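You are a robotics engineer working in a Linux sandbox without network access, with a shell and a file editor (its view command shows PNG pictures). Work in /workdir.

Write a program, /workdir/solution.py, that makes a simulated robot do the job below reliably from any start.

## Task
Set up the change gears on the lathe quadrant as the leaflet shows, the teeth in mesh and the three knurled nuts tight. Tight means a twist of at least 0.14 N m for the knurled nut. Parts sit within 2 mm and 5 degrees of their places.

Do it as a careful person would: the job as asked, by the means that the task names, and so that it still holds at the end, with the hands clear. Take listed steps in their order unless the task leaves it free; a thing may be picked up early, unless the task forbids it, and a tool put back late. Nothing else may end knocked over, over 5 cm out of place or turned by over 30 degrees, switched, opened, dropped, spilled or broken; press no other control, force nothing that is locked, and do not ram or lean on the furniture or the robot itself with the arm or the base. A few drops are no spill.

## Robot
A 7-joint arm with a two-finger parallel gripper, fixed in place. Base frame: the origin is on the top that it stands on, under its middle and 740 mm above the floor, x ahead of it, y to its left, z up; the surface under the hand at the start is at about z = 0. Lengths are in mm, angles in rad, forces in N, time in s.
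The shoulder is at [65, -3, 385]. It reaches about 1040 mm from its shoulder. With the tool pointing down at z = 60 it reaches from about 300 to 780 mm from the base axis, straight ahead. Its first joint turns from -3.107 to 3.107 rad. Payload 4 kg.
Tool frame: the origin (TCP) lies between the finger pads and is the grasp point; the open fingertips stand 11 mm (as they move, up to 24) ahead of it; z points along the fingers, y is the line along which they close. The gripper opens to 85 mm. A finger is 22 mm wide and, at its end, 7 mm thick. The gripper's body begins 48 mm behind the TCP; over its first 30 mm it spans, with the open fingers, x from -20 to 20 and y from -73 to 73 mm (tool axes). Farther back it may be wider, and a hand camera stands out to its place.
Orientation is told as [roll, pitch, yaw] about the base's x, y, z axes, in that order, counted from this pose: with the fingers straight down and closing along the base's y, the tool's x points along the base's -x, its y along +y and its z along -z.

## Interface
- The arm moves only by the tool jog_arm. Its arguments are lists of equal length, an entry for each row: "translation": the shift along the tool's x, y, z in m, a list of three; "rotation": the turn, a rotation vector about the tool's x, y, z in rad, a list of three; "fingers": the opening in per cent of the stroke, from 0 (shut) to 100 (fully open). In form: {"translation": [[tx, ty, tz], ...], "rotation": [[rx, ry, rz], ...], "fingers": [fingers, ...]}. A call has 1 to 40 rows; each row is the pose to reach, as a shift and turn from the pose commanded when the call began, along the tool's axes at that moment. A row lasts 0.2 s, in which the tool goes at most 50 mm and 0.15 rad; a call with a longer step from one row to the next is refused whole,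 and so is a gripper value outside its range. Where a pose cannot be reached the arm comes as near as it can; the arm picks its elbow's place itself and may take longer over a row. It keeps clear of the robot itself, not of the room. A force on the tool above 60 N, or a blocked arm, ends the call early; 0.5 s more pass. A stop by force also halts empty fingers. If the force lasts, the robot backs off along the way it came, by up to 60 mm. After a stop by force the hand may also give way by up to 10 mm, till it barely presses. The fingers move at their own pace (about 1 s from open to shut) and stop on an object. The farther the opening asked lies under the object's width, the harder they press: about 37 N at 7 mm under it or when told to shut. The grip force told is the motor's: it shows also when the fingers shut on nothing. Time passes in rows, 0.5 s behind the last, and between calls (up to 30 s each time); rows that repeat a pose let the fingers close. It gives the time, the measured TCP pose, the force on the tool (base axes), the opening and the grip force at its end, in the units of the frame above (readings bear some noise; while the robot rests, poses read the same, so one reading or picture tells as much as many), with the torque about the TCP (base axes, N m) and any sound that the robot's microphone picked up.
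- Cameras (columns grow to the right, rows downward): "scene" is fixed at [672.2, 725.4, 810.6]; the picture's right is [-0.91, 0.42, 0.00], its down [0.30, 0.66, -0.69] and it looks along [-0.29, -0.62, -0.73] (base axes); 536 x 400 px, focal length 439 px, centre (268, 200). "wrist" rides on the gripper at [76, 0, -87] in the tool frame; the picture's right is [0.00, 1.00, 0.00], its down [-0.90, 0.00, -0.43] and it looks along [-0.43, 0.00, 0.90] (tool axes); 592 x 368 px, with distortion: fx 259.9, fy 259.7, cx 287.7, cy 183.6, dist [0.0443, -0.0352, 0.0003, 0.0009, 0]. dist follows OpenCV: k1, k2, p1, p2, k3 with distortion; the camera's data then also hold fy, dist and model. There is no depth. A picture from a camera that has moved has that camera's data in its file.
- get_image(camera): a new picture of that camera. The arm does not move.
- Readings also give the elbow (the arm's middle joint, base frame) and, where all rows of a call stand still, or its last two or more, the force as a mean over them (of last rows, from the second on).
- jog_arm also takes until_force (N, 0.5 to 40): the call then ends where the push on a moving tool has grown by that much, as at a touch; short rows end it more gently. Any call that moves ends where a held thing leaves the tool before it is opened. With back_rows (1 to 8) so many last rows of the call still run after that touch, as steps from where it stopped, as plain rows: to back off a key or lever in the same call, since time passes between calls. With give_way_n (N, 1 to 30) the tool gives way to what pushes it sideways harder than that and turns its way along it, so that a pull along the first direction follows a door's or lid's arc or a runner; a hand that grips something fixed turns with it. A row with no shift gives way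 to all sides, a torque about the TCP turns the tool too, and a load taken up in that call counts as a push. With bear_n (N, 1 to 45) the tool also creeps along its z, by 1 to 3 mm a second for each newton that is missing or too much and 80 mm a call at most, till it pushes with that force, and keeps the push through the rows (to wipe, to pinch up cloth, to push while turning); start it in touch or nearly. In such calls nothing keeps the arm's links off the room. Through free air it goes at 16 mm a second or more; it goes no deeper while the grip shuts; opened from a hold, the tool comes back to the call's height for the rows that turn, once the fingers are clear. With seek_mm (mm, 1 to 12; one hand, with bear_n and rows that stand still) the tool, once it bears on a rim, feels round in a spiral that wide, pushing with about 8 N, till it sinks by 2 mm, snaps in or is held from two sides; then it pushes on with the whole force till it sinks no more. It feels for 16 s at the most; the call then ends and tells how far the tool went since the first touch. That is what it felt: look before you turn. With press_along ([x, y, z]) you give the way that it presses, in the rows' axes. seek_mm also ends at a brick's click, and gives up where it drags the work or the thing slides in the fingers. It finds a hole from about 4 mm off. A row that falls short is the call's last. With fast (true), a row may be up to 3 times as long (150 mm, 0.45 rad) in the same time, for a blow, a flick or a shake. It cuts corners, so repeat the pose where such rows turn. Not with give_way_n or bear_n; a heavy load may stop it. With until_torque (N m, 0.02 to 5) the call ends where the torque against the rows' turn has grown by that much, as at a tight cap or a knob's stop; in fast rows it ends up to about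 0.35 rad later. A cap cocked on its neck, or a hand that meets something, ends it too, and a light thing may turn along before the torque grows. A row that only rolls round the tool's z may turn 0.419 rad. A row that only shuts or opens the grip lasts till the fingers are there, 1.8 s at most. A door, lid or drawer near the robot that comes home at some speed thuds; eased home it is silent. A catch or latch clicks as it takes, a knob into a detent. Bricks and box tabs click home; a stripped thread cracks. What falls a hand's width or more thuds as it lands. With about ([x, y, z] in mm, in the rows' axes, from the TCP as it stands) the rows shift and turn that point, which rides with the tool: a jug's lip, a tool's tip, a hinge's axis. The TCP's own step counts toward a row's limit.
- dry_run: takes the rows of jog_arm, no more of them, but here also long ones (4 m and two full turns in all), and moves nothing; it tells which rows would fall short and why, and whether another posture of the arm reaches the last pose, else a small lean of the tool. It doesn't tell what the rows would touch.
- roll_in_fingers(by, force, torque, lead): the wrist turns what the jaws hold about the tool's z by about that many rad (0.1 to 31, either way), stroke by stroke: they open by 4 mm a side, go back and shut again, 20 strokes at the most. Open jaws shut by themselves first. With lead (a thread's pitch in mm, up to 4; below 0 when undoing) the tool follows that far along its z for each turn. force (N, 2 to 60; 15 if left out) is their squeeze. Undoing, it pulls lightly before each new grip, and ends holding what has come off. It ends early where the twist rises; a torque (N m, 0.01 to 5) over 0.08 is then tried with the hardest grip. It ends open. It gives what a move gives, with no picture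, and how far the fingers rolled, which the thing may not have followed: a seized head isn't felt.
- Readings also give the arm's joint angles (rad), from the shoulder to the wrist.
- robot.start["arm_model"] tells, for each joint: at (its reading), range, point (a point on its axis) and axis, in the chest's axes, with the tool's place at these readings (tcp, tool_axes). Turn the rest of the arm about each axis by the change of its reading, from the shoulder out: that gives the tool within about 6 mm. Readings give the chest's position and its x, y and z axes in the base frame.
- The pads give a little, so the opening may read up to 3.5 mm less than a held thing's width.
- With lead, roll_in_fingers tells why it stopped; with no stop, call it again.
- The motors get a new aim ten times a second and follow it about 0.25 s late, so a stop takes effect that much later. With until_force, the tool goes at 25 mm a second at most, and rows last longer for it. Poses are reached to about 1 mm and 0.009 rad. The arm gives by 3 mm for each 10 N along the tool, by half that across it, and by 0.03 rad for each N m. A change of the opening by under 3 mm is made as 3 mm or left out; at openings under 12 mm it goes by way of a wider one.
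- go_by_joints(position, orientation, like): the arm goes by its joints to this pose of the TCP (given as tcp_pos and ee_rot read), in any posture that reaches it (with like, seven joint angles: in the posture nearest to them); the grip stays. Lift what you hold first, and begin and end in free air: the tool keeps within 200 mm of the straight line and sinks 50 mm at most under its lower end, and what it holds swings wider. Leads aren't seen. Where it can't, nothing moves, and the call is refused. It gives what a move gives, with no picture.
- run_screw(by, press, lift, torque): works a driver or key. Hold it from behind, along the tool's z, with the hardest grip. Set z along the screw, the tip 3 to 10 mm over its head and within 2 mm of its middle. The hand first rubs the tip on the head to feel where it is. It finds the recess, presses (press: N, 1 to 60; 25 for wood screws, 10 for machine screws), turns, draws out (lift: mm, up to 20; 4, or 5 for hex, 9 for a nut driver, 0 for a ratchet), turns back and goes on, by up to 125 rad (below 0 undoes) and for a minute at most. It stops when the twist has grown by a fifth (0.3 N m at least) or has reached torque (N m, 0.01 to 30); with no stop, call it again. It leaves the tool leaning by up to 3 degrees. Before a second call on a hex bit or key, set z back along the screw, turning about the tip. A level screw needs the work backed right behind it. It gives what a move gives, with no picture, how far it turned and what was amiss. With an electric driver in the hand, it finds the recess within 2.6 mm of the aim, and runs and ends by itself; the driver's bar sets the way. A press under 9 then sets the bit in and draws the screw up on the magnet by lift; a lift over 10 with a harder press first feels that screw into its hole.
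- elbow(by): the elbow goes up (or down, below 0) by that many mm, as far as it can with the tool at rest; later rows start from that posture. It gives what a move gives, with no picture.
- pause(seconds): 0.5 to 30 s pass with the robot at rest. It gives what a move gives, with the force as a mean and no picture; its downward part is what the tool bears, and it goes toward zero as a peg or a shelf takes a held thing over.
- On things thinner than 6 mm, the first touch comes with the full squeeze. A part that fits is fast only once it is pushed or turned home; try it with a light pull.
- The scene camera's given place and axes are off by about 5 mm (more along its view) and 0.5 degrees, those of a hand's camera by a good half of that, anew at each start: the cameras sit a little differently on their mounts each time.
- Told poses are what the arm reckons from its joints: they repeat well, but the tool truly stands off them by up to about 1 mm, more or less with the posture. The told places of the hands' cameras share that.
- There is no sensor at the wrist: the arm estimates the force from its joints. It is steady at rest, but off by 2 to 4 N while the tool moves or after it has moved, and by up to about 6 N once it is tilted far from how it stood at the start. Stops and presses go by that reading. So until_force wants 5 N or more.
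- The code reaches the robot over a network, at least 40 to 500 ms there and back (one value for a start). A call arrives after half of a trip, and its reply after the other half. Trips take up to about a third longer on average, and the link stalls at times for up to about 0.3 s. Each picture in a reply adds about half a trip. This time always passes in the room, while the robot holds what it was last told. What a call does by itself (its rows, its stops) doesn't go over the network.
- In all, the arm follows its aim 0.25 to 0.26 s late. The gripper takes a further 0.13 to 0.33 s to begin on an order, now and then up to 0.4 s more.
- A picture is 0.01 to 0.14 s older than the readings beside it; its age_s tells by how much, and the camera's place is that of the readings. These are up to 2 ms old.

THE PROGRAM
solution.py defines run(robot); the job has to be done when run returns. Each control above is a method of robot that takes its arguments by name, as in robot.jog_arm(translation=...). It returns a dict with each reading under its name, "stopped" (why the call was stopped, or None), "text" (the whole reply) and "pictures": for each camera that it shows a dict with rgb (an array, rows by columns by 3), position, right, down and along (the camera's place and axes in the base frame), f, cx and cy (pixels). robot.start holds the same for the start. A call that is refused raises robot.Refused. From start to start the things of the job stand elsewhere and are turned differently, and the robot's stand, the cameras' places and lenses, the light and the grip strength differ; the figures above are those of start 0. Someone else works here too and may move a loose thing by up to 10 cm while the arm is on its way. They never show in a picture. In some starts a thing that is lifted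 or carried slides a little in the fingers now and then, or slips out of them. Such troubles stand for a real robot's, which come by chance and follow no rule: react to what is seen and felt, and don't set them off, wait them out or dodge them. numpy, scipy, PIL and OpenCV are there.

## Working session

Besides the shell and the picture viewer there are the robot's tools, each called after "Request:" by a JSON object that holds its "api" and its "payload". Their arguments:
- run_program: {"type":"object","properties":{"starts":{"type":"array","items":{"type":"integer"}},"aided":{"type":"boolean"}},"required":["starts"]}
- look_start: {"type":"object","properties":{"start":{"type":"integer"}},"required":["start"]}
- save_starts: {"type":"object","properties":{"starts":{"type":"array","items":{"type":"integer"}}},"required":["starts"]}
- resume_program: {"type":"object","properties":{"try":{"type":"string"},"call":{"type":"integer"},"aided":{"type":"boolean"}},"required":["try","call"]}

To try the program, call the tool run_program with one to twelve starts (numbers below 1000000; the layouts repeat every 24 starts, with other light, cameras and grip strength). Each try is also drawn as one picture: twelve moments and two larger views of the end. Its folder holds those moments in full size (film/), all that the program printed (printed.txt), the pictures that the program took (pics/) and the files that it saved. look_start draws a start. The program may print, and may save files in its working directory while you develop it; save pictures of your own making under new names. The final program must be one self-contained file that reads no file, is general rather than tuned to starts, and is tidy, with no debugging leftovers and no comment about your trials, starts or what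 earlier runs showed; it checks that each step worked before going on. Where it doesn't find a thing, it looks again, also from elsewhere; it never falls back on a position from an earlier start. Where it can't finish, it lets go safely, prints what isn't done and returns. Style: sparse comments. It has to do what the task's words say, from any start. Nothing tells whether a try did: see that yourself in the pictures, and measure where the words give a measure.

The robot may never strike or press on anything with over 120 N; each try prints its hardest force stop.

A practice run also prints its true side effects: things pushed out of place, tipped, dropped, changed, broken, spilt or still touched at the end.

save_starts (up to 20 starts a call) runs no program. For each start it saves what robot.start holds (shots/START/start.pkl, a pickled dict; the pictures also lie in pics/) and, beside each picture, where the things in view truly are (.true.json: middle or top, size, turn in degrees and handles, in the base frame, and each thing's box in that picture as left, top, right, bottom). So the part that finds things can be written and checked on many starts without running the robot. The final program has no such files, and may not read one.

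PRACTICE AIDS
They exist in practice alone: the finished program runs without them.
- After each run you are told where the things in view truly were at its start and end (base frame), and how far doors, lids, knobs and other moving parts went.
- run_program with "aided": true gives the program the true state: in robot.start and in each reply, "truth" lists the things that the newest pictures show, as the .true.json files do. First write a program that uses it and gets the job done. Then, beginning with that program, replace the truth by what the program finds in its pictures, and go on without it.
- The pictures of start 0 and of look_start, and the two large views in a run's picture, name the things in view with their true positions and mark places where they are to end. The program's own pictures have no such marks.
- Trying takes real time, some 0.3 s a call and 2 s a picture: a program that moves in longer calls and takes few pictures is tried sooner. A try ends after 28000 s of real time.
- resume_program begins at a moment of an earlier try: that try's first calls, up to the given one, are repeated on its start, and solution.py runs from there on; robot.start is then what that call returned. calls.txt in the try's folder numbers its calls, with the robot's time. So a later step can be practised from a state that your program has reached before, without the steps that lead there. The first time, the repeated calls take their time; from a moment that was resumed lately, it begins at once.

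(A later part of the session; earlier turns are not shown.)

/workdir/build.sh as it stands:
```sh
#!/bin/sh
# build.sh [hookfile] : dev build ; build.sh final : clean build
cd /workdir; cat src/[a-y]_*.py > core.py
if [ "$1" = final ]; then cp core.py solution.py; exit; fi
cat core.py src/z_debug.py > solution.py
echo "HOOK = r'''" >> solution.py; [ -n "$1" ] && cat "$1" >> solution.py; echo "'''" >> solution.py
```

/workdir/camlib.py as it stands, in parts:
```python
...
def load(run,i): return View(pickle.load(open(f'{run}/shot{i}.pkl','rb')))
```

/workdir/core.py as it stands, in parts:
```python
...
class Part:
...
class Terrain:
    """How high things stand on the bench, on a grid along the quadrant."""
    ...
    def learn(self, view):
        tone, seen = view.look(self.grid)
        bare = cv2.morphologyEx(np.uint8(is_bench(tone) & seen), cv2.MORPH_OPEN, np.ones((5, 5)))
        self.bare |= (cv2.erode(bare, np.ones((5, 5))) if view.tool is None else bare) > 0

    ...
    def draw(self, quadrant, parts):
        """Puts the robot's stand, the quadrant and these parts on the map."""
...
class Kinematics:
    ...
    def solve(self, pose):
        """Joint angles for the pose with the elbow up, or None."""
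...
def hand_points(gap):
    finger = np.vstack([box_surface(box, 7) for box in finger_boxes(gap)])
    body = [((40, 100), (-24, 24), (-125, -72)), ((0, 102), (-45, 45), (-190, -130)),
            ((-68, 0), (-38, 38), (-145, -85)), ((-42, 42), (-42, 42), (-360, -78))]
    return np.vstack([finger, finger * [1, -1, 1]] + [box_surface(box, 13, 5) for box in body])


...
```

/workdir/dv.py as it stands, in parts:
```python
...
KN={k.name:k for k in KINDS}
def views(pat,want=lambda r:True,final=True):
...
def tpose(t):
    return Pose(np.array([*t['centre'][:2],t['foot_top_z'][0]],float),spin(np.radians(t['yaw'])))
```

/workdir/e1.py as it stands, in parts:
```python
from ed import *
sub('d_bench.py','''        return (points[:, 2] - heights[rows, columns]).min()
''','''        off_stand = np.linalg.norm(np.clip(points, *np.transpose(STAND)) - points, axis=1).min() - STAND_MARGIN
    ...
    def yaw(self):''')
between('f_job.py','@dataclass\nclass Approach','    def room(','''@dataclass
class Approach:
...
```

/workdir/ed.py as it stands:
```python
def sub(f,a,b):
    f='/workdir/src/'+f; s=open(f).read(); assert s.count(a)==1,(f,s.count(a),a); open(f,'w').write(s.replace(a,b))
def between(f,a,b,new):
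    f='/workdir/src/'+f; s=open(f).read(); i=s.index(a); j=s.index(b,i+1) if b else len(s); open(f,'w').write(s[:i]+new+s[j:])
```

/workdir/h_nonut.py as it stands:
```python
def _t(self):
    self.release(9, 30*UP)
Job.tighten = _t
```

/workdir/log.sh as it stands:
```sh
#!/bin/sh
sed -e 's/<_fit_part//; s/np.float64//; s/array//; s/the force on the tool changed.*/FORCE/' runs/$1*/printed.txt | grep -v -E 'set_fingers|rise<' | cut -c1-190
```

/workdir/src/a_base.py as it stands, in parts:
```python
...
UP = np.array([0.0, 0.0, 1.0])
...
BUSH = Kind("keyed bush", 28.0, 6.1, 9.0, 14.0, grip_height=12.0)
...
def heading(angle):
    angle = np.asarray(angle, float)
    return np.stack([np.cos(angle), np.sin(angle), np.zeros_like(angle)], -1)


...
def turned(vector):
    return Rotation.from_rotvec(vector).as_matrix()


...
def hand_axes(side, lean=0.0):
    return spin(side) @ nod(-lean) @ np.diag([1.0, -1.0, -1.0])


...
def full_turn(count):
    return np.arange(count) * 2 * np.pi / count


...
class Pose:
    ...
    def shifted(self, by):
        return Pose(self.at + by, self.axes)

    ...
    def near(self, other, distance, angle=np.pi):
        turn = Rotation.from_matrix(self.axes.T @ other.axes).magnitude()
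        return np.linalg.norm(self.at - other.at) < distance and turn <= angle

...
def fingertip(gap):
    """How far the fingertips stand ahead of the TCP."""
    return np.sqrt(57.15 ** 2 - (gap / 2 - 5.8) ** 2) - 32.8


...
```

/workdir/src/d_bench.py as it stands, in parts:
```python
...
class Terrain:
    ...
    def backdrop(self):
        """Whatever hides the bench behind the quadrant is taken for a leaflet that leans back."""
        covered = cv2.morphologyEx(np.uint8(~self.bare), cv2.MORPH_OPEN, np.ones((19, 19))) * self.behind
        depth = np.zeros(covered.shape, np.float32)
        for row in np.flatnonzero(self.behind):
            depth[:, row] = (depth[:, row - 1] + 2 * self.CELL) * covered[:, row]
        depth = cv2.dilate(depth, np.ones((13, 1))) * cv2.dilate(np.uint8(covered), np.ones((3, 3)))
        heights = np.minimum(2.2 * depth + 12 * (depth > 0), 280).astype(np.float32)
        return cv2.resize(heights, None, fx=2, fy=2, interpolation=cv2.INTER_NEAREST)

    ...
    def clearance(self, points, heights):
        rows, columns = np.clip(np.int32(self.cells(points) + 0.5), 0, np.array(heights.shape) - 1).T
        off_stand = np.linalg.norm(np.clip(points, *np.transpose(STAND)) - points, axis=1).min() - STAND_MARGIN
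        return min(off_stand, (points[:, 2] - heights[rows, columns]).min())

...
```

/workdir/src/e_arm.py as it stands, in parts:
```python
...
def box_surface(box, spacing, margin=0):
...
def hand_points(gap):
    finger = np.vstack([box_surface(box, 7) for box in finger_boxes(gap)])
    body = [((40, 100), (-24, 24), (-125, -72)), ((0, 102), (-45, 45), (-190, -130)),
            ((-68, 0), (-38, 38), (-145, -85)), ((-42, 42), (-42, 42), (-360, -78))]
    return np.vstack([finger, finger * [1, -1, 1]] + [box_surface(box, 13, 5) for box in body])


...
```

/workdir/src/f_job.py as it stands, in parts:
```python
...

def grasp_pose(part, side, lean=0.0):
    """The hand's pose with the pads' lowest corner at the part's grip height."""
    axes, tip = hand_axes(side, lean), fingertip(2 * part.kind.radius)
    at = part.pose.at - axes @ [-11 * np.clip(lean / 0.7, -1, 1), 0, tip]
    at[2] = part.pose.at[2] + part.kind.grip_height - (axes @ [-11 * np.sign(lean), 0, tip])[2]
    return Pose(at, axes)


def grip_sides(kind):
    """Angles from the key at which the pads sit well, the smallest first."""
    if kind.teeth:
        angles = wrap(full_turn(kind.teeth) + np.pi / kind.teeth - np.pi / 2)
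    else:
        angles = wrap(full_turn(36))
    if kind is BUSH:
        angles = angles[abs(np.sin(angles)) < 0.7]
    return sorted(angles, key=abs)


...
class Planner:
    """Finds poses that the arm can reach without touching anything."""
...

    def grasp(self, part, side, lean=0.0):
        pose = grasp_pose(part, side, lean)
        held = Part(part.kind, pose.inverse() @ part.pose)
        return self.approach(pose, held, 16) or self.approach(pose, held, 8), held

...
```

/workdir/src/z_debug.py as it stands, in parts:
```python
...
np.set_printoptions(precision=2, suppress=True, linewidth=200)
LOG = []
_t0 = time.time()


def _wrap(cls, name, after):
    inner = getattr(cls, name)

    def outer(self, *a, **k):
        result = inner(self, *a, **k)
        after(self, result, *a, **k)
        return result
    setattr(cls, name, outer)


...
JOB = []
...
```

Request:
{"api": "run_program", "payload": {"starts": [0,9,1,2], "aided": true}}

```text
start 0: the program ran to its end; ended at 654 s after 294 calls; force stops 0; side effects: none; picture: runs/011_start0/film.png
truly, at the start (base frame, mm): keyed bush middle [305.0, -171.0, 14.0], turned 86.0 degrees; keyed bush middle [142.0, 66.0, 14.0], turned 84.0 degrees; keyed bush middle [292.0, 75.0, 14.0], turned 106.0 degrees; bright steel gear middle [538.0, 309.0, 6.0], turned 65.0 degrees; black iron gear middle [516.0, 110.0, 6.0], turned 140.0 degrees; yellow brass gear middle [650.0, 332.0, 6.0], turned 89.0 degrees; brown fiber gear middle [409.0, 303.0, 6.0], turned -96.0 degrees; red spacing collar middle [327.0, -29.0, 6.0], turned 177.0 degrees; red spacing collar middle [169.0, -71.0, 6.0], turned 76.0 degrees; knurled nut middle [589.0, 185.0, 8.0], turned 123.0 degrees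; knurled nut middle [263.0, 177.0, 8.0], turned -133.0 degrees; knurled nut middle [333.0, 46.0, 8.0], turned 20.0 degrees
truly, at the end (base frame, mm): keyed bush middle [391.0, 129.0, 40.0], turned 46.0 degrees; bright steel gear middle [463.0, 196.0, 36.0], turned 49.0 degrees; black iron gear middle [435.0, 152.0, 36.0], turned 44.0 degrees; yellow brass gear middle [435.0, 152.0, 48.0], turned 44.0 degrees; brown fiber gear middle [391.0, 129.0, 48.0], turned 46.0 degrees; red spacing collar middle [463.0, 196.0, 48.0], turned 49.0 degrees; knurled nut middle [463.0, 196.0, 70.0], turned 134.0 degrees; knurled nut middle [391.0, 130.0, 70.0], turned -155.0 degrees; knurled nut middle [435.0, 152.0, 70.0], turned 31.0 degrees; change gear leaflet middle [704.0, -6.0, 133.0], turned -144.0 degrees
-1.2] g23.6
  #268 604s go_b travel<insert [333.   45.5 118.7] f[ 0.2 -0.8  0.5] g23.6
  #269 605s go_b travel<insert [434.6 152.1 106.6] f[ 0.1  0.9 -1. ] g23.6
   in hand [0.28 0.04 0.03] [ 0.   0.1 -0. ] 0.55
   in hand [2.04 0.44 2.48] [ 0.5  0.1 -0. ] 0.51
  #271 607s jog_ bring<insert<_fit_part [435.1 152.1  97. ] f[-1.  -0.3 -0.4] g23.6
  #272 609s jog_ bring<slide_down<insert [434.7 152.3  89. ] f[-1.  -0.4  5.9] g23.6
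  #273 611s jog_ set_fingers<release<_t<insert [434.7 152.3  89. ] f[0.  0.  0.8] g32.5
  #274 612s jog_ release<_t<insert [434.5 151.6 116.4] f[-0.5  0.   0.9] g32.5
  #275 614s jog_ inspect<_fit_part [418.  149.7 103.9] f[1.3 0.4 0.6] g85.2
   on right brown fiber gear dz 0.0 yaw err -0.3 key-part 0.4
   on left knurled nut dz 7.0 yaw err -127.4 key-part 42.5
   on middle knurled nut dz 7.0 yaw err -18.4 key-part 31.0
STEP ('knurled nut', 'right', 55.0) 450
  #277 622s go_b travel<look_at<find [296.5 139.4 111.7] f[-1.2  0.4 -0.5] g85.2
   measure knurled nut [262.47 177.35   0.  ] 0.0 0.63 1.0 (array([-0.53,  0.35]), np.float64(133.0))
  #279 632s go_b travel<line_up<pick [263.1 177.4  69.1] f[ 0.3 -0.2 -0.2] g85.2
   measure knurled nut [262.99 176.66   0.  ] 0.0 0.59 1.0 (array([-0.01, -0.34]), np.float64(133.0))
  #281 634s jog_ take<pick<_fit_part [262.5 176.4  69.1] f[ 0.5 -0.3 -0.1] g39.6
  #282 636s jog_ take<pick<_fit_part [263.2 176.8  26.9] f[-0.8 -0.9 -0.3] g39.6
  #283 638s jog_ set_fingers<take<pick [263.1 176.7  27. ] f[-0.6 -0.7  0. ] g23.1
  #284 640s jog_ pick<_fit_part [263.  176.4  69.1] f[ 0.6  0.3 -0.9] g23.1
  #285 642s go_b travel<insert [390.6 129.8 157.2] f[-0.5 -0.3 -1.5] g23.1
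  #286 644s go_b travel<insert [390.8 130.1 106.5] f[ 0.5  0.2 -0.7] g23.1
   in hand [-0.15 -0.07  0.03] [-0.   0.1 -0. ] 0.55
   in hand [1.04 1.14 2.21] [ 0.5  0.5 -0. ] 0.52
  #288 646s jog_ bring<insert<_fit_part [390.8 129.9  97.3] f[-0.4  0.7 -0.5] g23.1
  #289 647s jog_ bring<slide_down<insert [391.1 129.6  89.1] f[-0.9  0.3  8.2] g23.1
  #290 649s jog_ set_fingers<release<_t<insert [391.1 129.6  89.1] f[0.3 1.2 0.3] g32.0
  #291 650s jog_ release<_t<insert [390.7 129.8 116.6] f[ 0.7  0.5 -0.1] g32.0
  #292 652s jog_ inspect<_fit_part [417.8 149.  104.6] f[-0.3  0.9 -0.5] g85.2
   on left knurled nut dz 7.0 yaw err -127.4 key-part 42.5
   on middle knurled nut dz 7.0 yaw err -18.4 key-part 31.0
   on right knurled nut dz 7.0 yaw err 135.0 key-part 66.1
  #294 654s jog_ rise<<module> [417.7 149.3 184.1] f[0.3 0.1 0.1] g85.2

start 9: the program crashed; ended at 424 s after 164 calls; force stops 0; side effects: none; picture: runs/011_start9/film.png
truly, at the start (base frame, mm): keyed bush middle [566.0, 138.0, 14.0], turned -25.0 degrees; keyed bush middle [710.0, 25.0, 14.0], turned 51.0 degrees; keyed bush middle [738.0, 533.0, 14.0], turned 144.0 degrees; bright steel gear middle [640.0, 368.0, 6.0], turned -100.0 degrees; black iron gear middle [304.0, 231.0, 6.0], turned 107.0 degrees; yellow brass gear middle [297.0, 42.0, 6.0], turned 139.0 degrees; brown fiber gear middle [405.0, 314.0, 6.0], turned -112.0 degrees; red spacing collar middle [382.0, 139.0, 6.0], turned 151.0 degrees; red spacing collar middle [693.0, 280.0, 6.0], turned 170.0 degrees; knurled nut middle [773.0, 325.0, 8.0], turned -23.0 degrees; knurled nut middle [691.0, 76.0, 8.0], turned -69.0 degrees; knurled nut middle [856.0, 350.0, 8.0], turned 100.0 degrees; brass thumb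 nut middle [130.0, 360.0, 11.0], turned -90.0 degrees; hex drive shaft middle [80.0, 275.0, 53.0], turned 0.0 degrees; pump dowel middle [128.0, 275.0, 29.0], turned -90.0 degrees; brass thumb nut middle [35.0, 360.0, 11.0], turned -90.0 degrees
truly, at the end (base frame, mm): keyed bush middle [484.0, 239.0, 40.0], turned 0.0 degrees; keyed bush middle [535.0, 250.0, 40.0], turned 0.0 degrees; keyed bush middle [738.0, 533.0, 14.0], turned 144.0 degrees; bright steel gear middle [640.0, 368.0, 6.0], turned -100.0 degrees; black iron gear middle [304.0, 231.0, 6.0], turned 107.0 degrees; yellow brass gear middle [297.0, 42.0, 6.0], turned 139.0 degrees; brown fiber gear middle [405.0, 314.0, 6.0], turned -112.0 degrees; red spacing collar middle [382.0, 139.0, 6.0], turned 151.0 degrees; red spacing collar middle [693.0, 280.0, 6.0], turned 170.0 degrees; knurled nut middle [773.0, 325.0, 8.0], turned -23.0 degrees; knurled nut middle [691.0, 76.0, 8.0], turned -69.0 degrees; knurled nut middle [856.0, 350.0, 8.0], turned 100.0 degrees; change gear leaflet middle [477.0, 544.0, 133.0], turned 0.0 degrees
.3
  #131 349s go_b travel<look_at<survey [276.3 247.7 188.5] f[0.2 0.4 1. ] g85.3
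  #133 353s go_b travel<look_at<survey [340.6  37.8 189.2] f[-0.6  0.4  1.9] g85.3
  #135 362s go_b travel<look_at<survey [563.9  84.  189. ] f[-0.9  0.  -0.4] g85.3
  #137 366s go_b travel<look_at<survey [843.3 114.3 188.8] f[-0.9 -0.3 -0.2] g85.3
  #139 369s go_b travel<look_at<survey [873.  369.2 184.1] f[ 0.2 -1.  -0.2] g85.3
  #141 373s go_b travel<look_at<survey [548.8 331.2 189.5] f[-1.  -0.4 -0.3] g85.3
  #143 378s go_b travel<look_at<find [768.9 471.5 154. ] f[0.2 0.4 0.3] g85.3
   measure keyed bush [738.01 533.18   0.  ] 145.5 0.79 0.2 (array([0.01, 0.18]), np.float64(1.5))
the keyed bush can't be reached; trying again
  #145 380s jog_ set_fingers<_fit_part [768.9 471.5 153.9] f[0.2 0.4 0.3] g85.3
  #146 382s jog_ rise<_fit_part [768.9 471.5 153.9] f[0.2 0.4 0.3] g85.3
  #148 388s go_b travel<look_at<survey [276.2 247.8 318.5] f[ 2.  -1.   1.3] g85.3
  #149 392s go_b travel<look_at<survey [276.5 247.  188.6] f[ 1.2 -1.   1.9] g85.3
  #151 395s go_b travel<look_at<survey [340.3  37.7 189.4] f[-0.4  0.7 -0.8] g85.3
  #153 404s go_b travel<look_at<survey [563.9  84.2 188.5] f[-0.4 -0.1  0. ] g85.3
  #155 409s go_b travel<look_at<survey [843.5 114.7 188.2] f[-0.2  0.3 -0.4] g85.3
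  #157 411s go_b travel<look_at<survey [872.5 368.6 184.5] f[ 0.2 -0.8 -0.3] g85.3
  #159 415s go_b travel<look_at<survey [548.7 331.9 189.4] f[ 0.6 -1.1  0.1] g85.3
  #161 420s go_b travel<look_at<find [772.6 448.5 104.6] f[-0.3  0.2  0.5] g85.3
   measure keyed bush [738.21 532.61   0.  ] 53.7 0.69 0.1 (array([ 0.21, -0.39]), np.float64(-90.3))
the keyed bush can't be reached; trying again
  #163 422s jog_ set_fingers<_fit_part [772.5 448.5 104.2] f[-0.4  0.1  0.4] g85.3
  #164 424s jog_ rise<_fit_part [772.7 448.6 109.5] f[-0.1 -0.2  0.3] g85.3
Traceback (most recent call last):
  File "solution.py", line 1419, in run
    JOB[0].run()
    ~~~~~~~~~~^^
  File "solution.py", line 1321, in run
    self.fit_part(step)
    ~~~~~~~~~~~~~^^^^^^
  File "solution.py", line 1389, in _fit_part
    _fit(job, step)
    ~~~~^^^^^^^^^^^
  File "solution.py", line 1314, in fit_part
    raise Unfinished(f"the {step[0].name} wouldn't go on")
<run_path>.Unfinished: the keyed bush wouldn't go on

start 1: the program crashed; ended at 310 s after 171 calls; force stops 0; side effects: none; picture: runs/011_start1/film.png
truly, at the start (base frame, mm): keyed bush middle [326.0, 656.0, 14.0], turned 48.0 degrees; keyed bush middle [368.0, 777.0, 14.0], turned 112.0 degrees; keyed bush middle [358.0, 478.0, 14.0], turned 46.0 degrees; bright steel gear middle [123.0, 300.0, 6.0], turned 64.0 degrees; black iron gear middle [53.0, 444.0, 6.0], turned 22.0 degrees; yellow brass gear middle [324.0, 423.0, 6.0], turned -80.0 degrees; brown fiber gear middle [230.0, 642.0, 6.0], turned 42.0 degrees; red spacing collar middle [383.0, 633.0, 6.0], turned -77.0 degrees; red spacing collar middle [506.0, 602.0, 6.0], turned 66.0 degrees; knurled nut middle [146.0, 549.0, 8.0], turned 178.0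 degrees; knurled nut middle [474.0, 724.0, 8.0], turned 91.0 degrees; knurled nut middle [447.0, 804.0, 8.0], turned -71.0 degrees; brass thumb nut middle [-92.0, 346.0, 11.0], turned -45.0 degrees; hex drive shaft middle [-67.0, 251.0, 53.0], turned 45.0 degrees; brass thumb nut middle [-159.0, 279.0, 11.0], turned -45.0 degrees; pump dowel middle [-33.0, 285.0, 29.0], turned -45.0 degrees
truly, at the end (base frame, mm): keyed bush middle [316.0, 578.0, 40.0], turned 46.0 degrees; keyed bush middle [272.0, 555.0, 40.0], turned 46.0 degrees; keyed bush middle [243.0, 511.0, 40.0], turned 46.0 degrees; bright steel gear middle [355.0, 493.0, 6.0], turned 49.0 degrees; black iron gear middle [272.0, 555.0, 36.0], turned 46.0 degrees; yellow brass gear middle [324.0, 423.0, 6.0], turned -80.0 degrees; brown fiber gear middle [230.0, 642.0, 6.0], turned 42.0 degrees; red spacing collar middle [383.0, 633.0, 6.0], turned -77.0 degrees; red spacing collar middle [506.0, 602.0, 6.0], turned 66.0 degrees; knurled nut middle [146.0, 549.0, 8.0], turned 178.0 degrees; knurled nut middle [474.0, 724.0, 8.0], turned 91.0 degrees; knurled nut middle [447.0, 804.0, 8.0], turned -71.0 degrees
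43.8 576.9 423.7] f[-1.4 -2.5 -1.3] g85.2
  #156 292s jog_ rise<travel<look_at<find [ 43.4 576.6 464.1] f[-0.6 -1.3 -0.5] g85.2
  #157 294s jog_ rise<travel<look_at<find [ 43.4 577.  503.4] f[-1.8 -1.2 -1.2] g85.2
  #158 295s jog_ rise<travel<look_at<find [ 43.5 577.  543.4] f[-1.7 -2.2 -2.3] g85.2
found no way there; trying again
  #159 296s jog_ set_fingers<_fit_part [ 43.5 576.8 543.6] f[-1.6 -2.2 -2.3] g85.2
  #160 298s jog_ rise<_fit_part [ 43.5 576.8 543.6] f[-1.7 -2.1 -2.1] g85.2
  #161 299s jog_ rise<travel<look_at<find [ 43.9 577.  582.9] f[-0.5 -0.9 -2. ] g85.2
  #162 301s jog_ rise<travel<look_at<find [ 43.4 577.4 623.5] f[-0.5 -1.  -0.3] g85.2
  #163 302s jog_ rise<travel<look_at<find [ 43.8 576.3 654.9] f[-1.5 -2.3 -0.9] g85.2 out of reach, approached as far as the arm can: row 2 (row 2: joint 6 at its end (1 is at the shoulder); short
found no way there; trying again
  #164 304s jog_ set_fingers<_fit_part [ 43.7 576.3 654.8] f[-1.5 -2.4 -0.8] g85.2
  #165 305s jog_ rise<_fit_part [ 43.7 576.3 654.8] f[-1.4 -2.3 -0.7] g85.2
  #166 306s jog_ rise<travel<look_at<find [ 43.8 576.4 655.8] f[-2.2 -2.  -1. ] g85.2 out of reach, approached as far as the arm can: row 1 (row 1: joint 6 at its end (1 is at the shoulder); short
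  #167 307s jog_ rise<travel<look_at<find [ 43.6 576.1 656.4] f[-2.2 -2.1 -1.3] g85.2 out of reach, approached as far as the arm can: row 1 (row 1: joint 6 at its end (1 is at the shoulder); short
  #168 308s jog_ rise<travel<look_at<find [ 43.5 575.9 657.3] f[-1.9 -1.9 -1.3] g85.2 out of reach, approached as far as the arm can: row 1 (row 1: joint 6 at its end (1 is at the shoulder); short
found no way there; trying again
  #169 309s jog_ set_fingers<_fit_part [ 43.5 575.9 657.3] f[-1.9 -1.9 -1.3] g85.2
  #170 310s jog_ rise<_fit_part [ 43.5 575.9 657.3] f[-1.8 -1.8 -1.3] g85.2
Traceback (most recent call last):
  File "solution.py", line 1419, in run
    JOB[0].run()
    ~~~~~~~~~~^^
  File "solution.py", line 1321, in run
    self.fit_part(step)
    ~~~~~~~~~~~~~^^^^^^
  File "solution.py", line 1389, in _fit_part
    _fit(job, step)
    ~~~~^^^^^^^^^^^
  File "solution.py", line 1314, in fit_part
    raise Unfinished(f"the {step[0].name} wouldn't go on")
<run_path>.Unfinished: the bright steel gear wouldn't go on

start 2: the program ran to its end; ended at 465 s after 244 calls; force stops 0; side effects: none; picture: runs/011_start2/film.png
truly, at the start (base frame, mm): keyed bush middle [649.0, 410.0, 14.0], turned 40.0 degrees; keyed bush middle [361.0, 130.0, 14.0], turned -46.0 degrees; keyed bush middle [435.0, 324.0, 14.0], turned 155.0 degrees; bright steel gear middle [231.0, 317.0, 6.0], turned -159.0 degrees; black iron gear middle [567.0, 112.0, 6.0], turned -47.0 degrees; yellow brass gear middle [219.0, 230.0, 6.0], turned 20.0 degrees; brown fiber gear middle [420.0, 36.0, 6.0], turned 159.0 degrees; red spacing collar middle [562.0, 265.0, 6.0], turned -110.0 degrees; red spacing collar middle [561.0, 402.0, 6.0], turned -45.0 degrees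; knurled nut middle [619.0, 299.0, 8.0], turned -79.0 degrees; knurled nut middle [475.0, 410.0, 8.0], turned -13.0 degrees; knurled nut middle [688.0, 231.0, 8.0], turned -37.0 degrees
truly, at the end (base frame, mm): keyed bush middle [384.0, 239.0, 40.0], turned 2.0 degrees; bright steel gear middle [383.0, 239.0, 36.0], turned 3.0 degrees; black iron gear middle [435.0, 250.0, 36.0], turned 0.0 degrees; yellow brass gear middle [434.0, 250.0, 48.0], turned -2.0 degrees; brown fiber gear middle [482.0, 234.0, 48.0], turned -5.0 degrees; red spacing collar middle [384.0, 239.0, 48.0], turned 3.0 degrees; knurled nut middle [435.0, 250.0, 70.0], turned -74.0 degrees; knurled nut middle [384.0, 239.0, 70.0], turned -21.0 degrees; knurled nut middle [482.0, 235.0, 70.0], turned -28.0 degrees; change gear leaflet middle [427.0, 571.0, 133.0], turned 0.0 degrees
 g22.9
  #218 425s jog_ pick<_fit_part [620.  298.9  69.3] f[-1.3  0.7 -2.2] g22.9
  #219 428s go_b travel<insert [435.5 250.4 157.6] f[ 0.   0.9 -2.7] g22.9
  #220 429s go_b travel<insert [436.  250.6 106.7] f[-0.5  1.1 -0.4] g22.9
   in hand [ 0.21 -0.04  0.03] [-0.   0.1 -0. ] 0.62
   in hand [2.07 1.08 2.88] [ 0.5 -0.1 -0. ] 0.61
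  #222 431s jog_ bring<insert<_fit_part [435.7 250.2  97.3] f[-0.8  0.6 -1.6] g22.9
  #223 432s jog_ bring<slide_down<insert [435.8 250.3  89.4] f[-2.2  0.4  4.9] g22.9
  #224 434s jog_ set_fingers<release<_t<insert [435.8 250.3  89.4] f[-0.7  1.5 -1.1] g32.0
  #225 435s jog_ release<_t<insert [435.3 250.  116.9] f[-0.9  1.8 -2.2] g32.0
  #226 438s jog_ inspect<_fit_part [421.3 240.2 103.7] f[1.1 3.4 0.8] g85.3
   on right brown fiber gear dz 0.0 yaw err -0.3 key-part 0.0
   on left knurled nut dz 7.0 yaw err 12.6 key-part 12.3
   on middle knurled nut dz 7.0 yaw err 79.6 key-part -7.8
STEP ('knurled nut', 'right', 55.0) 347
  #228 440s go_b travel<look_at<find [660.8 218.1  63.6] f[-1.6  1.3 -0.1] g85.3
   measure knurled nut [688.37 230.4    0.  ] 0.0 0.61 1.0 (array([ 0.37, -0.6 ]), np.float64(37.0))
  #230 444s go_b travel<line_up<pick [688.2 230.4  68.7] f[ 0.9  1.3 -2.2] g85.3
   measure knurled nut [688.23 230.77   0.  ] 0.0 0.64 1.0 (array([ 0.23, -0.23]), np.float64(37.0))
  #232 446s jog_ take<pick<_fit_part [687.9 230.8  68.3] f[-0.4  1.4 -2.8] g38.7
  #233 448s jog_ take<pick<_fit_part [688.5 230.7  26.6] f[-0.9  0.9  0. ] g38.7
  #234 450s jog_ set_fingers<take<pick [688.6 230.7  26.7] f[-0.4  1.   0.1] g23.9
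  #235 452s jog_ pick<_fit_part [687.8 230.7  69.2] f[ 0.9  0.2 -2.3] g23.9
  #236 454s go_b travel<insert [483.2 234.9 107.2] f[ 0.4  2.  -0.2] g23.9
   in hand [ 0.16 -0.05  0.04] [-0.1  0.1 -0. ] 0.64
   in hand [2.01 0.77 2.66] [ 0.5 -0.1 -0. ] 0.63
  #238 456s jog_ bring<insert<_fit_part [483.4 235.   96.7] f[-0.4  2.2  0.6] g23.9
  #239 458s jog_ bring<slide_down<insert [482.8 234.7  88.7] f[-2.1 -0.2  4.7] g23.9
  #240 459s jog_ set_fingers<release<_t<insert [482.8 234.7  88.6] f[-0.4  0.3  0. ] g32.8
  #241 461s jog_ release<_t<insert [482.9 234.4 116.2] f[-1.3  1.1 -0.5] g32.8
  #242 463s jog_ inspect<_fit_part [421.5 239.9 103.8] f[ 0.2  0.6 -0.1] g85.3
   on left knurled nut dz 7.0 yaw err 12.6 key-part 12.3
   on middle knurled nut dz 7.0 yaw err 79.6 key-part -7.8
   on right knurled nut dz 7.0 yaw err 37.0 key-part -14.3
  #244 465s jog_ rise<<module> [421.5 240.5 184.7] f[-0.9 -0.1 -0.5] g85.3
```

```bash
cd /workdir; sed -i 's/| grep -v -E .set_fingers|rise<. | cut -c1-190/| grep -v -E "set_fingers|rise<|jog_ release" | cut -c1-200/; s/printed.txt/${2:-log.txt}/' log.sh; sh log.sh 011_start1 printed.txt | awk '/STEP .*steel/{f=1} f' | head -40; grep -h -E "again|REFUSED|STEP" runs/011_start[02]/printed.txt | grep -v STEP; sh log.sh 011_start9 printed.txt | awk '/STEP .*right/{f=1} f' | head -12
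```

```text
STEP ('bright steel gear', 'left', 30.0) 140
  #105 197s go_b travel<look_at<find [167.8 286.3 112.1] f[-1.1  0.6  0.4] g85.2
   measure bright steel gear [122.44 299.43   0.  ] 64.3 0.69 1.32 (([-0.56, -0.57]), (0.3))
  #107 199s go_b travel<line_up<pick [167.9 286.4 161.9] f[-1.3 -1.1 -1.5] g85.2
  #108 207s go_b travel<line_up<pick [123.1 300.5  66.2] f[-1.  -1.8  2.2] g85.2
   measure bright steel gear [122.99 300.97   0.  ] 64.3 0.68 1.27 (([-0.01,  0.97]), (0.3))
  #110 208s jog_ take<pick [123.7 302.1  66.3] f[-0.2 -1.9  1.6] g68.0
  #111 211s jog_ take<pick [123.2 302.1  24.4] f[-1.8 -1.6  0.9] g68.0
  #113 215s jog_ pick [123.3 302.   66.2] f[-0.4 -2.3 -0.1] g51.6
  #114 219s go_b travel<put_down [405.9 504.8 195.8] f[-2.4 -2.4 -1.2] g51.6
  #115 221s go_b travel<put_down [405.5 505.1  65.4] f[-1.  -1.3  0.4] g51.6
   in hand [ 0.04  0.04 -0.03] [0.1 0.  0. ] 0.66
   in hand [-1.24 -0.04 -1.22] [ 0.3  0.  -0.1] 0.68
  #117 224s jog_ put_down [405.6 504.7  24.2] f[-1.7 -3.   3.4] g51.6
  #121 234s go_b travel<look_at<find [386.7 477.4 114.1] f[ 0.4  0.2 -0.8] g84.8
  #122 236s go_b travel<look_at<find [386.7 477.7  64.2] f[-0.5  0.7 -0.6] g84.8
   measure bright steel gear [404.27 503.24   0.  ] 48.0 0.66 1.3 (([0.27, 0.24]), (0.0))
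  #124 240s go_b travel<line_up<pick [404.2 503.2 114. ] f[-0.7 -0.8 -1.3] g84.8
  #125 241s go_b travel<line_up<pick [403.8 503.2  63.7] f[-1.6  0.1  1.8] g84.8
   measure bright steel gear [404.47 503.56   0.  ] 48.0 0.62 0.87 (([0.47, 0.56]), (-0.0))
  #127 243s jog_ take<pick [404.2 503.   64.2] f[-1.5  0.   1.3] g68.0
  #128 246s jog_ take<pick [404.3 503.4  21.9] f[-1.1 -0.8  1.6] g68.0
  #130 249s jog_ pick [404.3 503.7  64.6] f[-0.8 -0.5 -1.1] g51.6
  #131 251s go_b travel<insert [292.6 519.8 127.4] f[-3.4  0.7  2.5] g28.8 stopped: the held thing left the tool; the commanded pose is now the measured one
the bright steel gear isn't in the fingers; trying again
  #133 254s jog_ rise [297.8 517.1 124.8] f[-0.6 -1.3  0. ] g64.4
  #135 259s go_b travel<look_at<find [304.4 810.2 103.8] f[ 1.3 -0.8 -1.3] g85.2
   measure bright steel gear [292.28 860.56   0.  ] 91.0 0.16 0.58
  #137 261s go_b travel<look_at<find [304.5 810.2 154.1] f[-0.4  0.3 -1.4] g85.2
  #138 266s go_b travel<look_at<find [ 42.7 577.1 194. ] f[-1.4 -1.  -1. ] g85.2
  #139 268s go_b travel<look_at<find [ 42.6 576.6  63.5] f[-0.3 -1.7  0.6] g85.2
   measure bright steel gear [ 32.39 605.58   0.  ] 107.4 0.14 0.53
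found no way there; trying again
  #145 276s jog_ rise [ 43.6 577.2 184. ] f[-1.3 -1.5 -1.3] g85.2
found no way there; trying again
  #150 283s jog_ rise [ 43.  577.2 303.4] f[-1.4 -0.4  0.1] g85.2
found no way there; trying again
  #155 290s jog_ rise [ 43.8 576.9 423.7] f[-1.4 -2.5 -1.3] g85.2
found no way there; trying again
  #160 298s jog_ rise [ 43.5 576.8 543.6] f[-1.7 -2.1 -2.1] g85.2
STEP ('keyed bush', 'right', 26.0) 83
  #55 115s go_b travel<look_at<find [146.5 339.  114.2] f[ 0.2 -0.6  1.6] g85.3
  #56 116s go_b travel<look_at<find [145.3 339.   63.4] f[ 0.3 -1.   0.2] g85.3
   measure keyed bush [127.56 359.96   0.  ] 67.1 0.35 0.14
  #58 120s go_b travel<line_up<pick [127.2 360.2  77.9] f[ 0.  -0.2  0.6] g85.3
   measure keyed bush [131.35 363.5    0.  ] 146.7 0.45 0.08
  #60 129s go_b travel<line_up<pick [130.8 363.2  78.4] f[ 0.1 -0.9  1.2] g85.3
   measure keyed bush [125.89 358.2    0.  ] -67.6 0.37 0.05
  #62 139s go_b travel<line_up<pick [126.  358.4  77.8] f[ 0.6 -0.2  1.2] g85.3
   measure keyed bush [130.22 363.87   0.  ] 108.3 0.38 0.06
  #64 149s go_b travel<line_up<pick [130.1 363.8  78. ] f[-0.8 -0.8  1.7] g85.3
   measure keyed bush [126.   359.25   0.  ] 170.2 0.36 0.05
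```

View /workdir/runs/011_start9/film/11_424s.png

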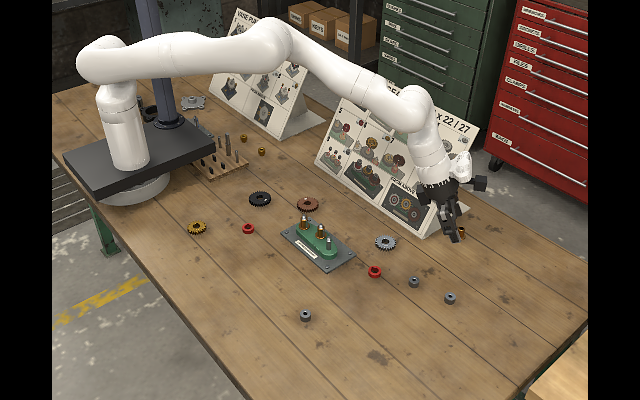

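```bash
cd /workdir; cat > t9.py <<'EOF'
from dv import *
import sys
V=list(views(sys.argv[1])); d=pickle.load(open(f'shots/{sys.argv[2]}/start.pkl','rb'))
q=V[-1].q; ter=Terrain(q); ims=[]
for v in V[:int(sys.argv[3])]:
    if v.r['who'] in('find','survey','find_quadrant'): ter.learn(v); last=v
T={}
for v in V[::-1]:
    for t in v.truth: T[t['name'],round(t['centre'][0]/20),round(t['centre'][1]/20)]=t
parts=[Part(KN[t['name']],tpose(t)) for t in T.values() if t['name'] in KN]
ter.draw(q,parts)
im=np.stack([np.clip(ter.tight*2,0,255),cv2.resize(np.uint8(ter.bare)*120,None,fx=2,fy=2,interpolation=0),np.clip(ter.tight*8,0,255)],-1).astype(np.uint8).transpose(1,0,2)[::-1][50:550,100:800]
print([(t['name'],t['centre'],t.get('size')) for t in T.values() if 'leaf' in t['name']],q.at,q.yaw)
w=cv2.resize(np.uint8(last.rgb[:,:,::-1]),(804,500))
cv2.imwrite('v/a.png',np.hstack([im,w]))
EOF
python3 t9.py 011_start9 9 400
```

```text
[('change gear leaflet', [477.0, 544.0, 133.0], [420.0, 193.0, 265.0])] [535.25 239.39   0.  ] -0.00034703270068314756
```

View /workdir/v/a.png

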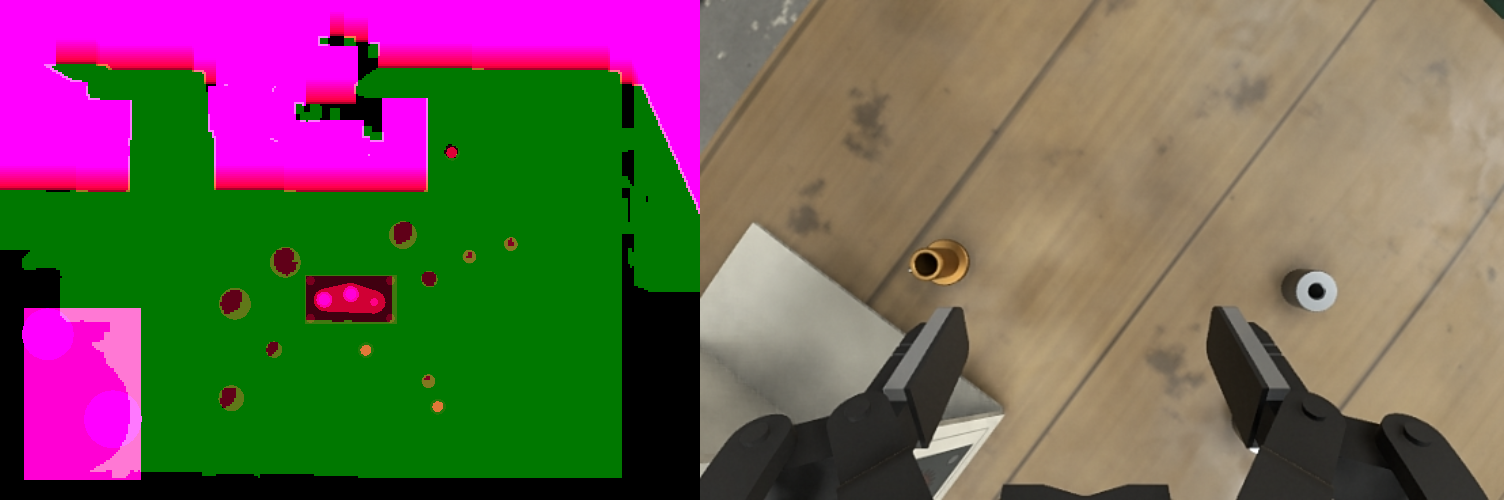

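```bash
cd /workdir; cat > e2.py <<'EOF'
from ed import *
sub('z_debug.py','''LOG = []
''','''LOG = []
_print = print


def print(*a, **k):
    with open('log.txt', 'a') as f:
        _print(*a, **k, file=f)
    s = ' '.join(map(str, a))
    if not s.startswith((' ', 'STEP', 'CALIB')):
        _print(f"#{JOB[0].arm.robot.n}", s)


''')
between('f_job.py','def grasp_pose','def grip_sides','''def grasp_pose(part, side, lean=0.0, cant=0.0):
    """The hand's pose with the pads' lowest corner at the part's grip height; `cant` tips it sideways."""
    kind = part.kind
    axes, tip = hand_axes(side, lean), fingertip(2 * kind.radius)
    at = -axes @ [-11 * np.clip(lean / 0.7, -1, 1), 0, tip]
    at[2] = kind.grip_height - (axes @ [-11 * np.sign(lean), 0, tip])[2]
    pivot, tipping = (kind.grip_height + kind.height) / 2 * UP, turned(cant * heading(side))
    lift = max(0, (kind.radius + 12) * abs(np.sin(cant)) + 1.5 - kind.grip_height)
    return Pose(part.pose.at + pivot + tipping @ (at - pivot) + lift * UP, tipping @ axes)


''')
sub('f_job.py','''    def grasp(self, part, side, lean=0.0):
        pose = grasp_pose(part, side, lean)''','''    def grasp(self, part, side, lean=0.0, cant=0.0):
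        pose = grasp_pose(part, side, lean, cant)''')
sub('d_bench.py','2.2 * depth + 12 * (depth > 0)','2.05 * depth + 10 * (depth > 0)')
EOF
python3 e2.py; sh build.sh h_nonut.py; cat >> t9.py <<'EOF'
kin=Kinematics(d); pl=Planner(kin,ter); p=Part(BUSH,Pose(np.array([738,533.,0]))); ter.draw(q,[x for x in parts if not x.pose.near(p.pose,10)])
print(kin.lengths)
for cant in range(-45,46,5):
    ok=[];tight=[]
    for side in range(-180,180,10):
        for lean in (-35,-24,-12,0,12,24,35,43,50,56,62):
            a=np.radians([side,lean,cant]); g=grasp_pose(p,*a)
            if kin.solve(g) is not None and ter.clearance(g.outer(hand_points(26)),ter.tight)>.5:
                tight.append((side,lean))
                if pl.grasp(p,*a)[0]: ok.append((side,lean))
    print(cant,tight,ok)
EOF
python3 t9.py 011_start9 9 400
```

```text
[('change gear leaflet', [477.0, 544.0, 133.0], [420.0, 193.0, 265.0])] [535.25 239.39   0.  ] -0.00034703270068314756
[420.73 314.37 309.5 ]
-45 [] []
-40 [] []
-35 [] []
-30 [] []
-25 [] []
-20 [] []
-15 [] []
-10 [] []
-5 [] []
0 [] []
5 [] []
10 [] []
15 [] []
20 [] []
25 [] []
30 [] []
35 [] []
40 [] []
45 [(20, 24)] [(20, 24)]
```

```bash
cd /workdir; cat > e3.py <<'EOF'
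from ed import *
sub('e_arm.py','''            ((-68, 0), (-38, 38), (-145, -85)), ((-42, 42), (-42, 42), (-360, -78))]
    return np.vstack([finger, finger * [1, -1, 1]] + [box_surface(box, 13, 5) for box in body])''','''            ((-68, 0), (-38, 38), (-145, -85))]
    wrist = [48 * heading(full_turn(20)) - back * UP for back in range(75, 370, 13)]
    return np.vstack([finger, finger * [1, -1, 1], *wrist] + [box_surface(box, 13, 5) for box in body])''')
EOF
python3 e3.py; sh build.sh h_nonut.py; head -14 t9.py > t9b.py; cat >> t9b.py <<'EOF'
kin=Kinematics(d); pl=Planner(kin,ter); p=Part(BUSH,Pose(np.array([738,533.,0]))); ter.draw(q,[x for x in parts if not x.pose.near(p.pose,10)])
for off,gap in ((0,26),(15,58),(28,85)):
  for cant in range(0,46,10):
    tight=[]
    for side in range(0,100,10):
        for lean in (12,24,35,43,50,56,62):
            a=np.radians([side,lean,cant]); g=grasp_pose(p,*a); g=g.shifted(off*heading(a[0]-np.pi/2))
            if kin.solve(g) is not None:
                P=g.outer(hand_points(gap)); P=P[P[:,2]>25]
                inside=np.minimum(687-P[:,0],((P[:,1]-447.5)*1.98-P[:,2])/2.2)
                tight.append((round(inside.max()),side,lean,round(g.outer(hand_points(gap))[:,2].min())))
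    print(off,cant,sorted(tight)[:4])
EOF
python3 t9b.py 011_start9 9 400
```

```text
[('change gear leaflet', [477.0, 544.0, 133.0], [420.0, 193.0, 265.0])] [535.25 239.39   0.  ] -0.00034703270068314756
0 0 [(10, 80, 62, 6), (14, 80, 56, 12), (18, 80, 43, 12), (18, 80, 50, 12)]
0 10 [(16, 70, 56, 9), (16, 70, 62, -1), (17, 70, 43, 9), (17, 70, 50, 9)]
0 20 [(9, 70, 56, 4), (9, 70, 62, -8), (17, 50, 35, 6), (18, 60, 43, 6)]
0 30 [(7, 20, 24, 3), (11, 40, 35, 3), (11, 60, 50, 3), (12, 60, 56, -2)]
0 40 [(-2, 20, 24, 4), (1, 40, 35, 4), (3, 60, 56, -5), (5, 60, 62, -15)]
15 0 [(7, 80, 50, 15), (7, 80, 56, 15), (7, 80, 62, 6), (14, 70, 43, 16)]
15 10 [(10, 70, 50, 9), (10, 70, 56, 8), (11, 70, 62, -1), (14, 60, 43, 9)]
15 20 [(5, 70, 62, -8), (6, 20, 24, 4), (9, 60, 50, 3), (11, 40, 35, 4)]
15 30 [(-1, 20, 24, -1), (1, 40, 35, -2), (2, 50, 43, -2), (5, 60, 56, -3)]
15 40 [(-8, 20, 24, -3), (-5, 0, 12, -3), (-3, 10, 24, -3), (-3, 30, 35, -4)]
28 0 [(12, 70, 43, 22), (13, 70, 50, 21), (14, 70, 56, 19), (15, 70, 62, 6)]
28 10 [(8, 70, 56, 11), (9, 70, 62, -1), (10, 20, 24, 15), (11, 60, 43, 13)]
28 20 [(4, 20, 24, 7), (6, 60, 50, 3), (8, 40, 35, 6), (8, 50, 43, 4)]
28 30 [(-2, 0, 12, -1), (-2, 20, 24, -1), (-2, 40, 35, -3), (-2, 50, 43, -4)]
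28 40 [(-19, 10, 12, -5), (-13, 0, 12, -5), (-11, 20, 24, -6), (-7, 60, 62, -15)]
```

```bash
cd /workdir; python3 - <<'EOF'
import cv2,numpy as np,glob
a=cv2.imread('runs/011_start9/film/11_424s.png')[100:280,360:540]
fs=sorted(glob.glob('runs/011_start9/film/*.png'))
b=cv2.imread('runs/011_start9/film.png'); print(b.shape)
cv2.imwrite('v/a.png',np.hstack([cv2.resize(a,(600,600),interpolation=cv2.INTER_CUBIC),cv2.resize(cv2.imread('start0/pics/000_scene.png')[40:260,380:536],(425,600),interpolation=cv2.INTER_CUBIC)]))
EOF
```

```text
(1000, 1280, 3)
```

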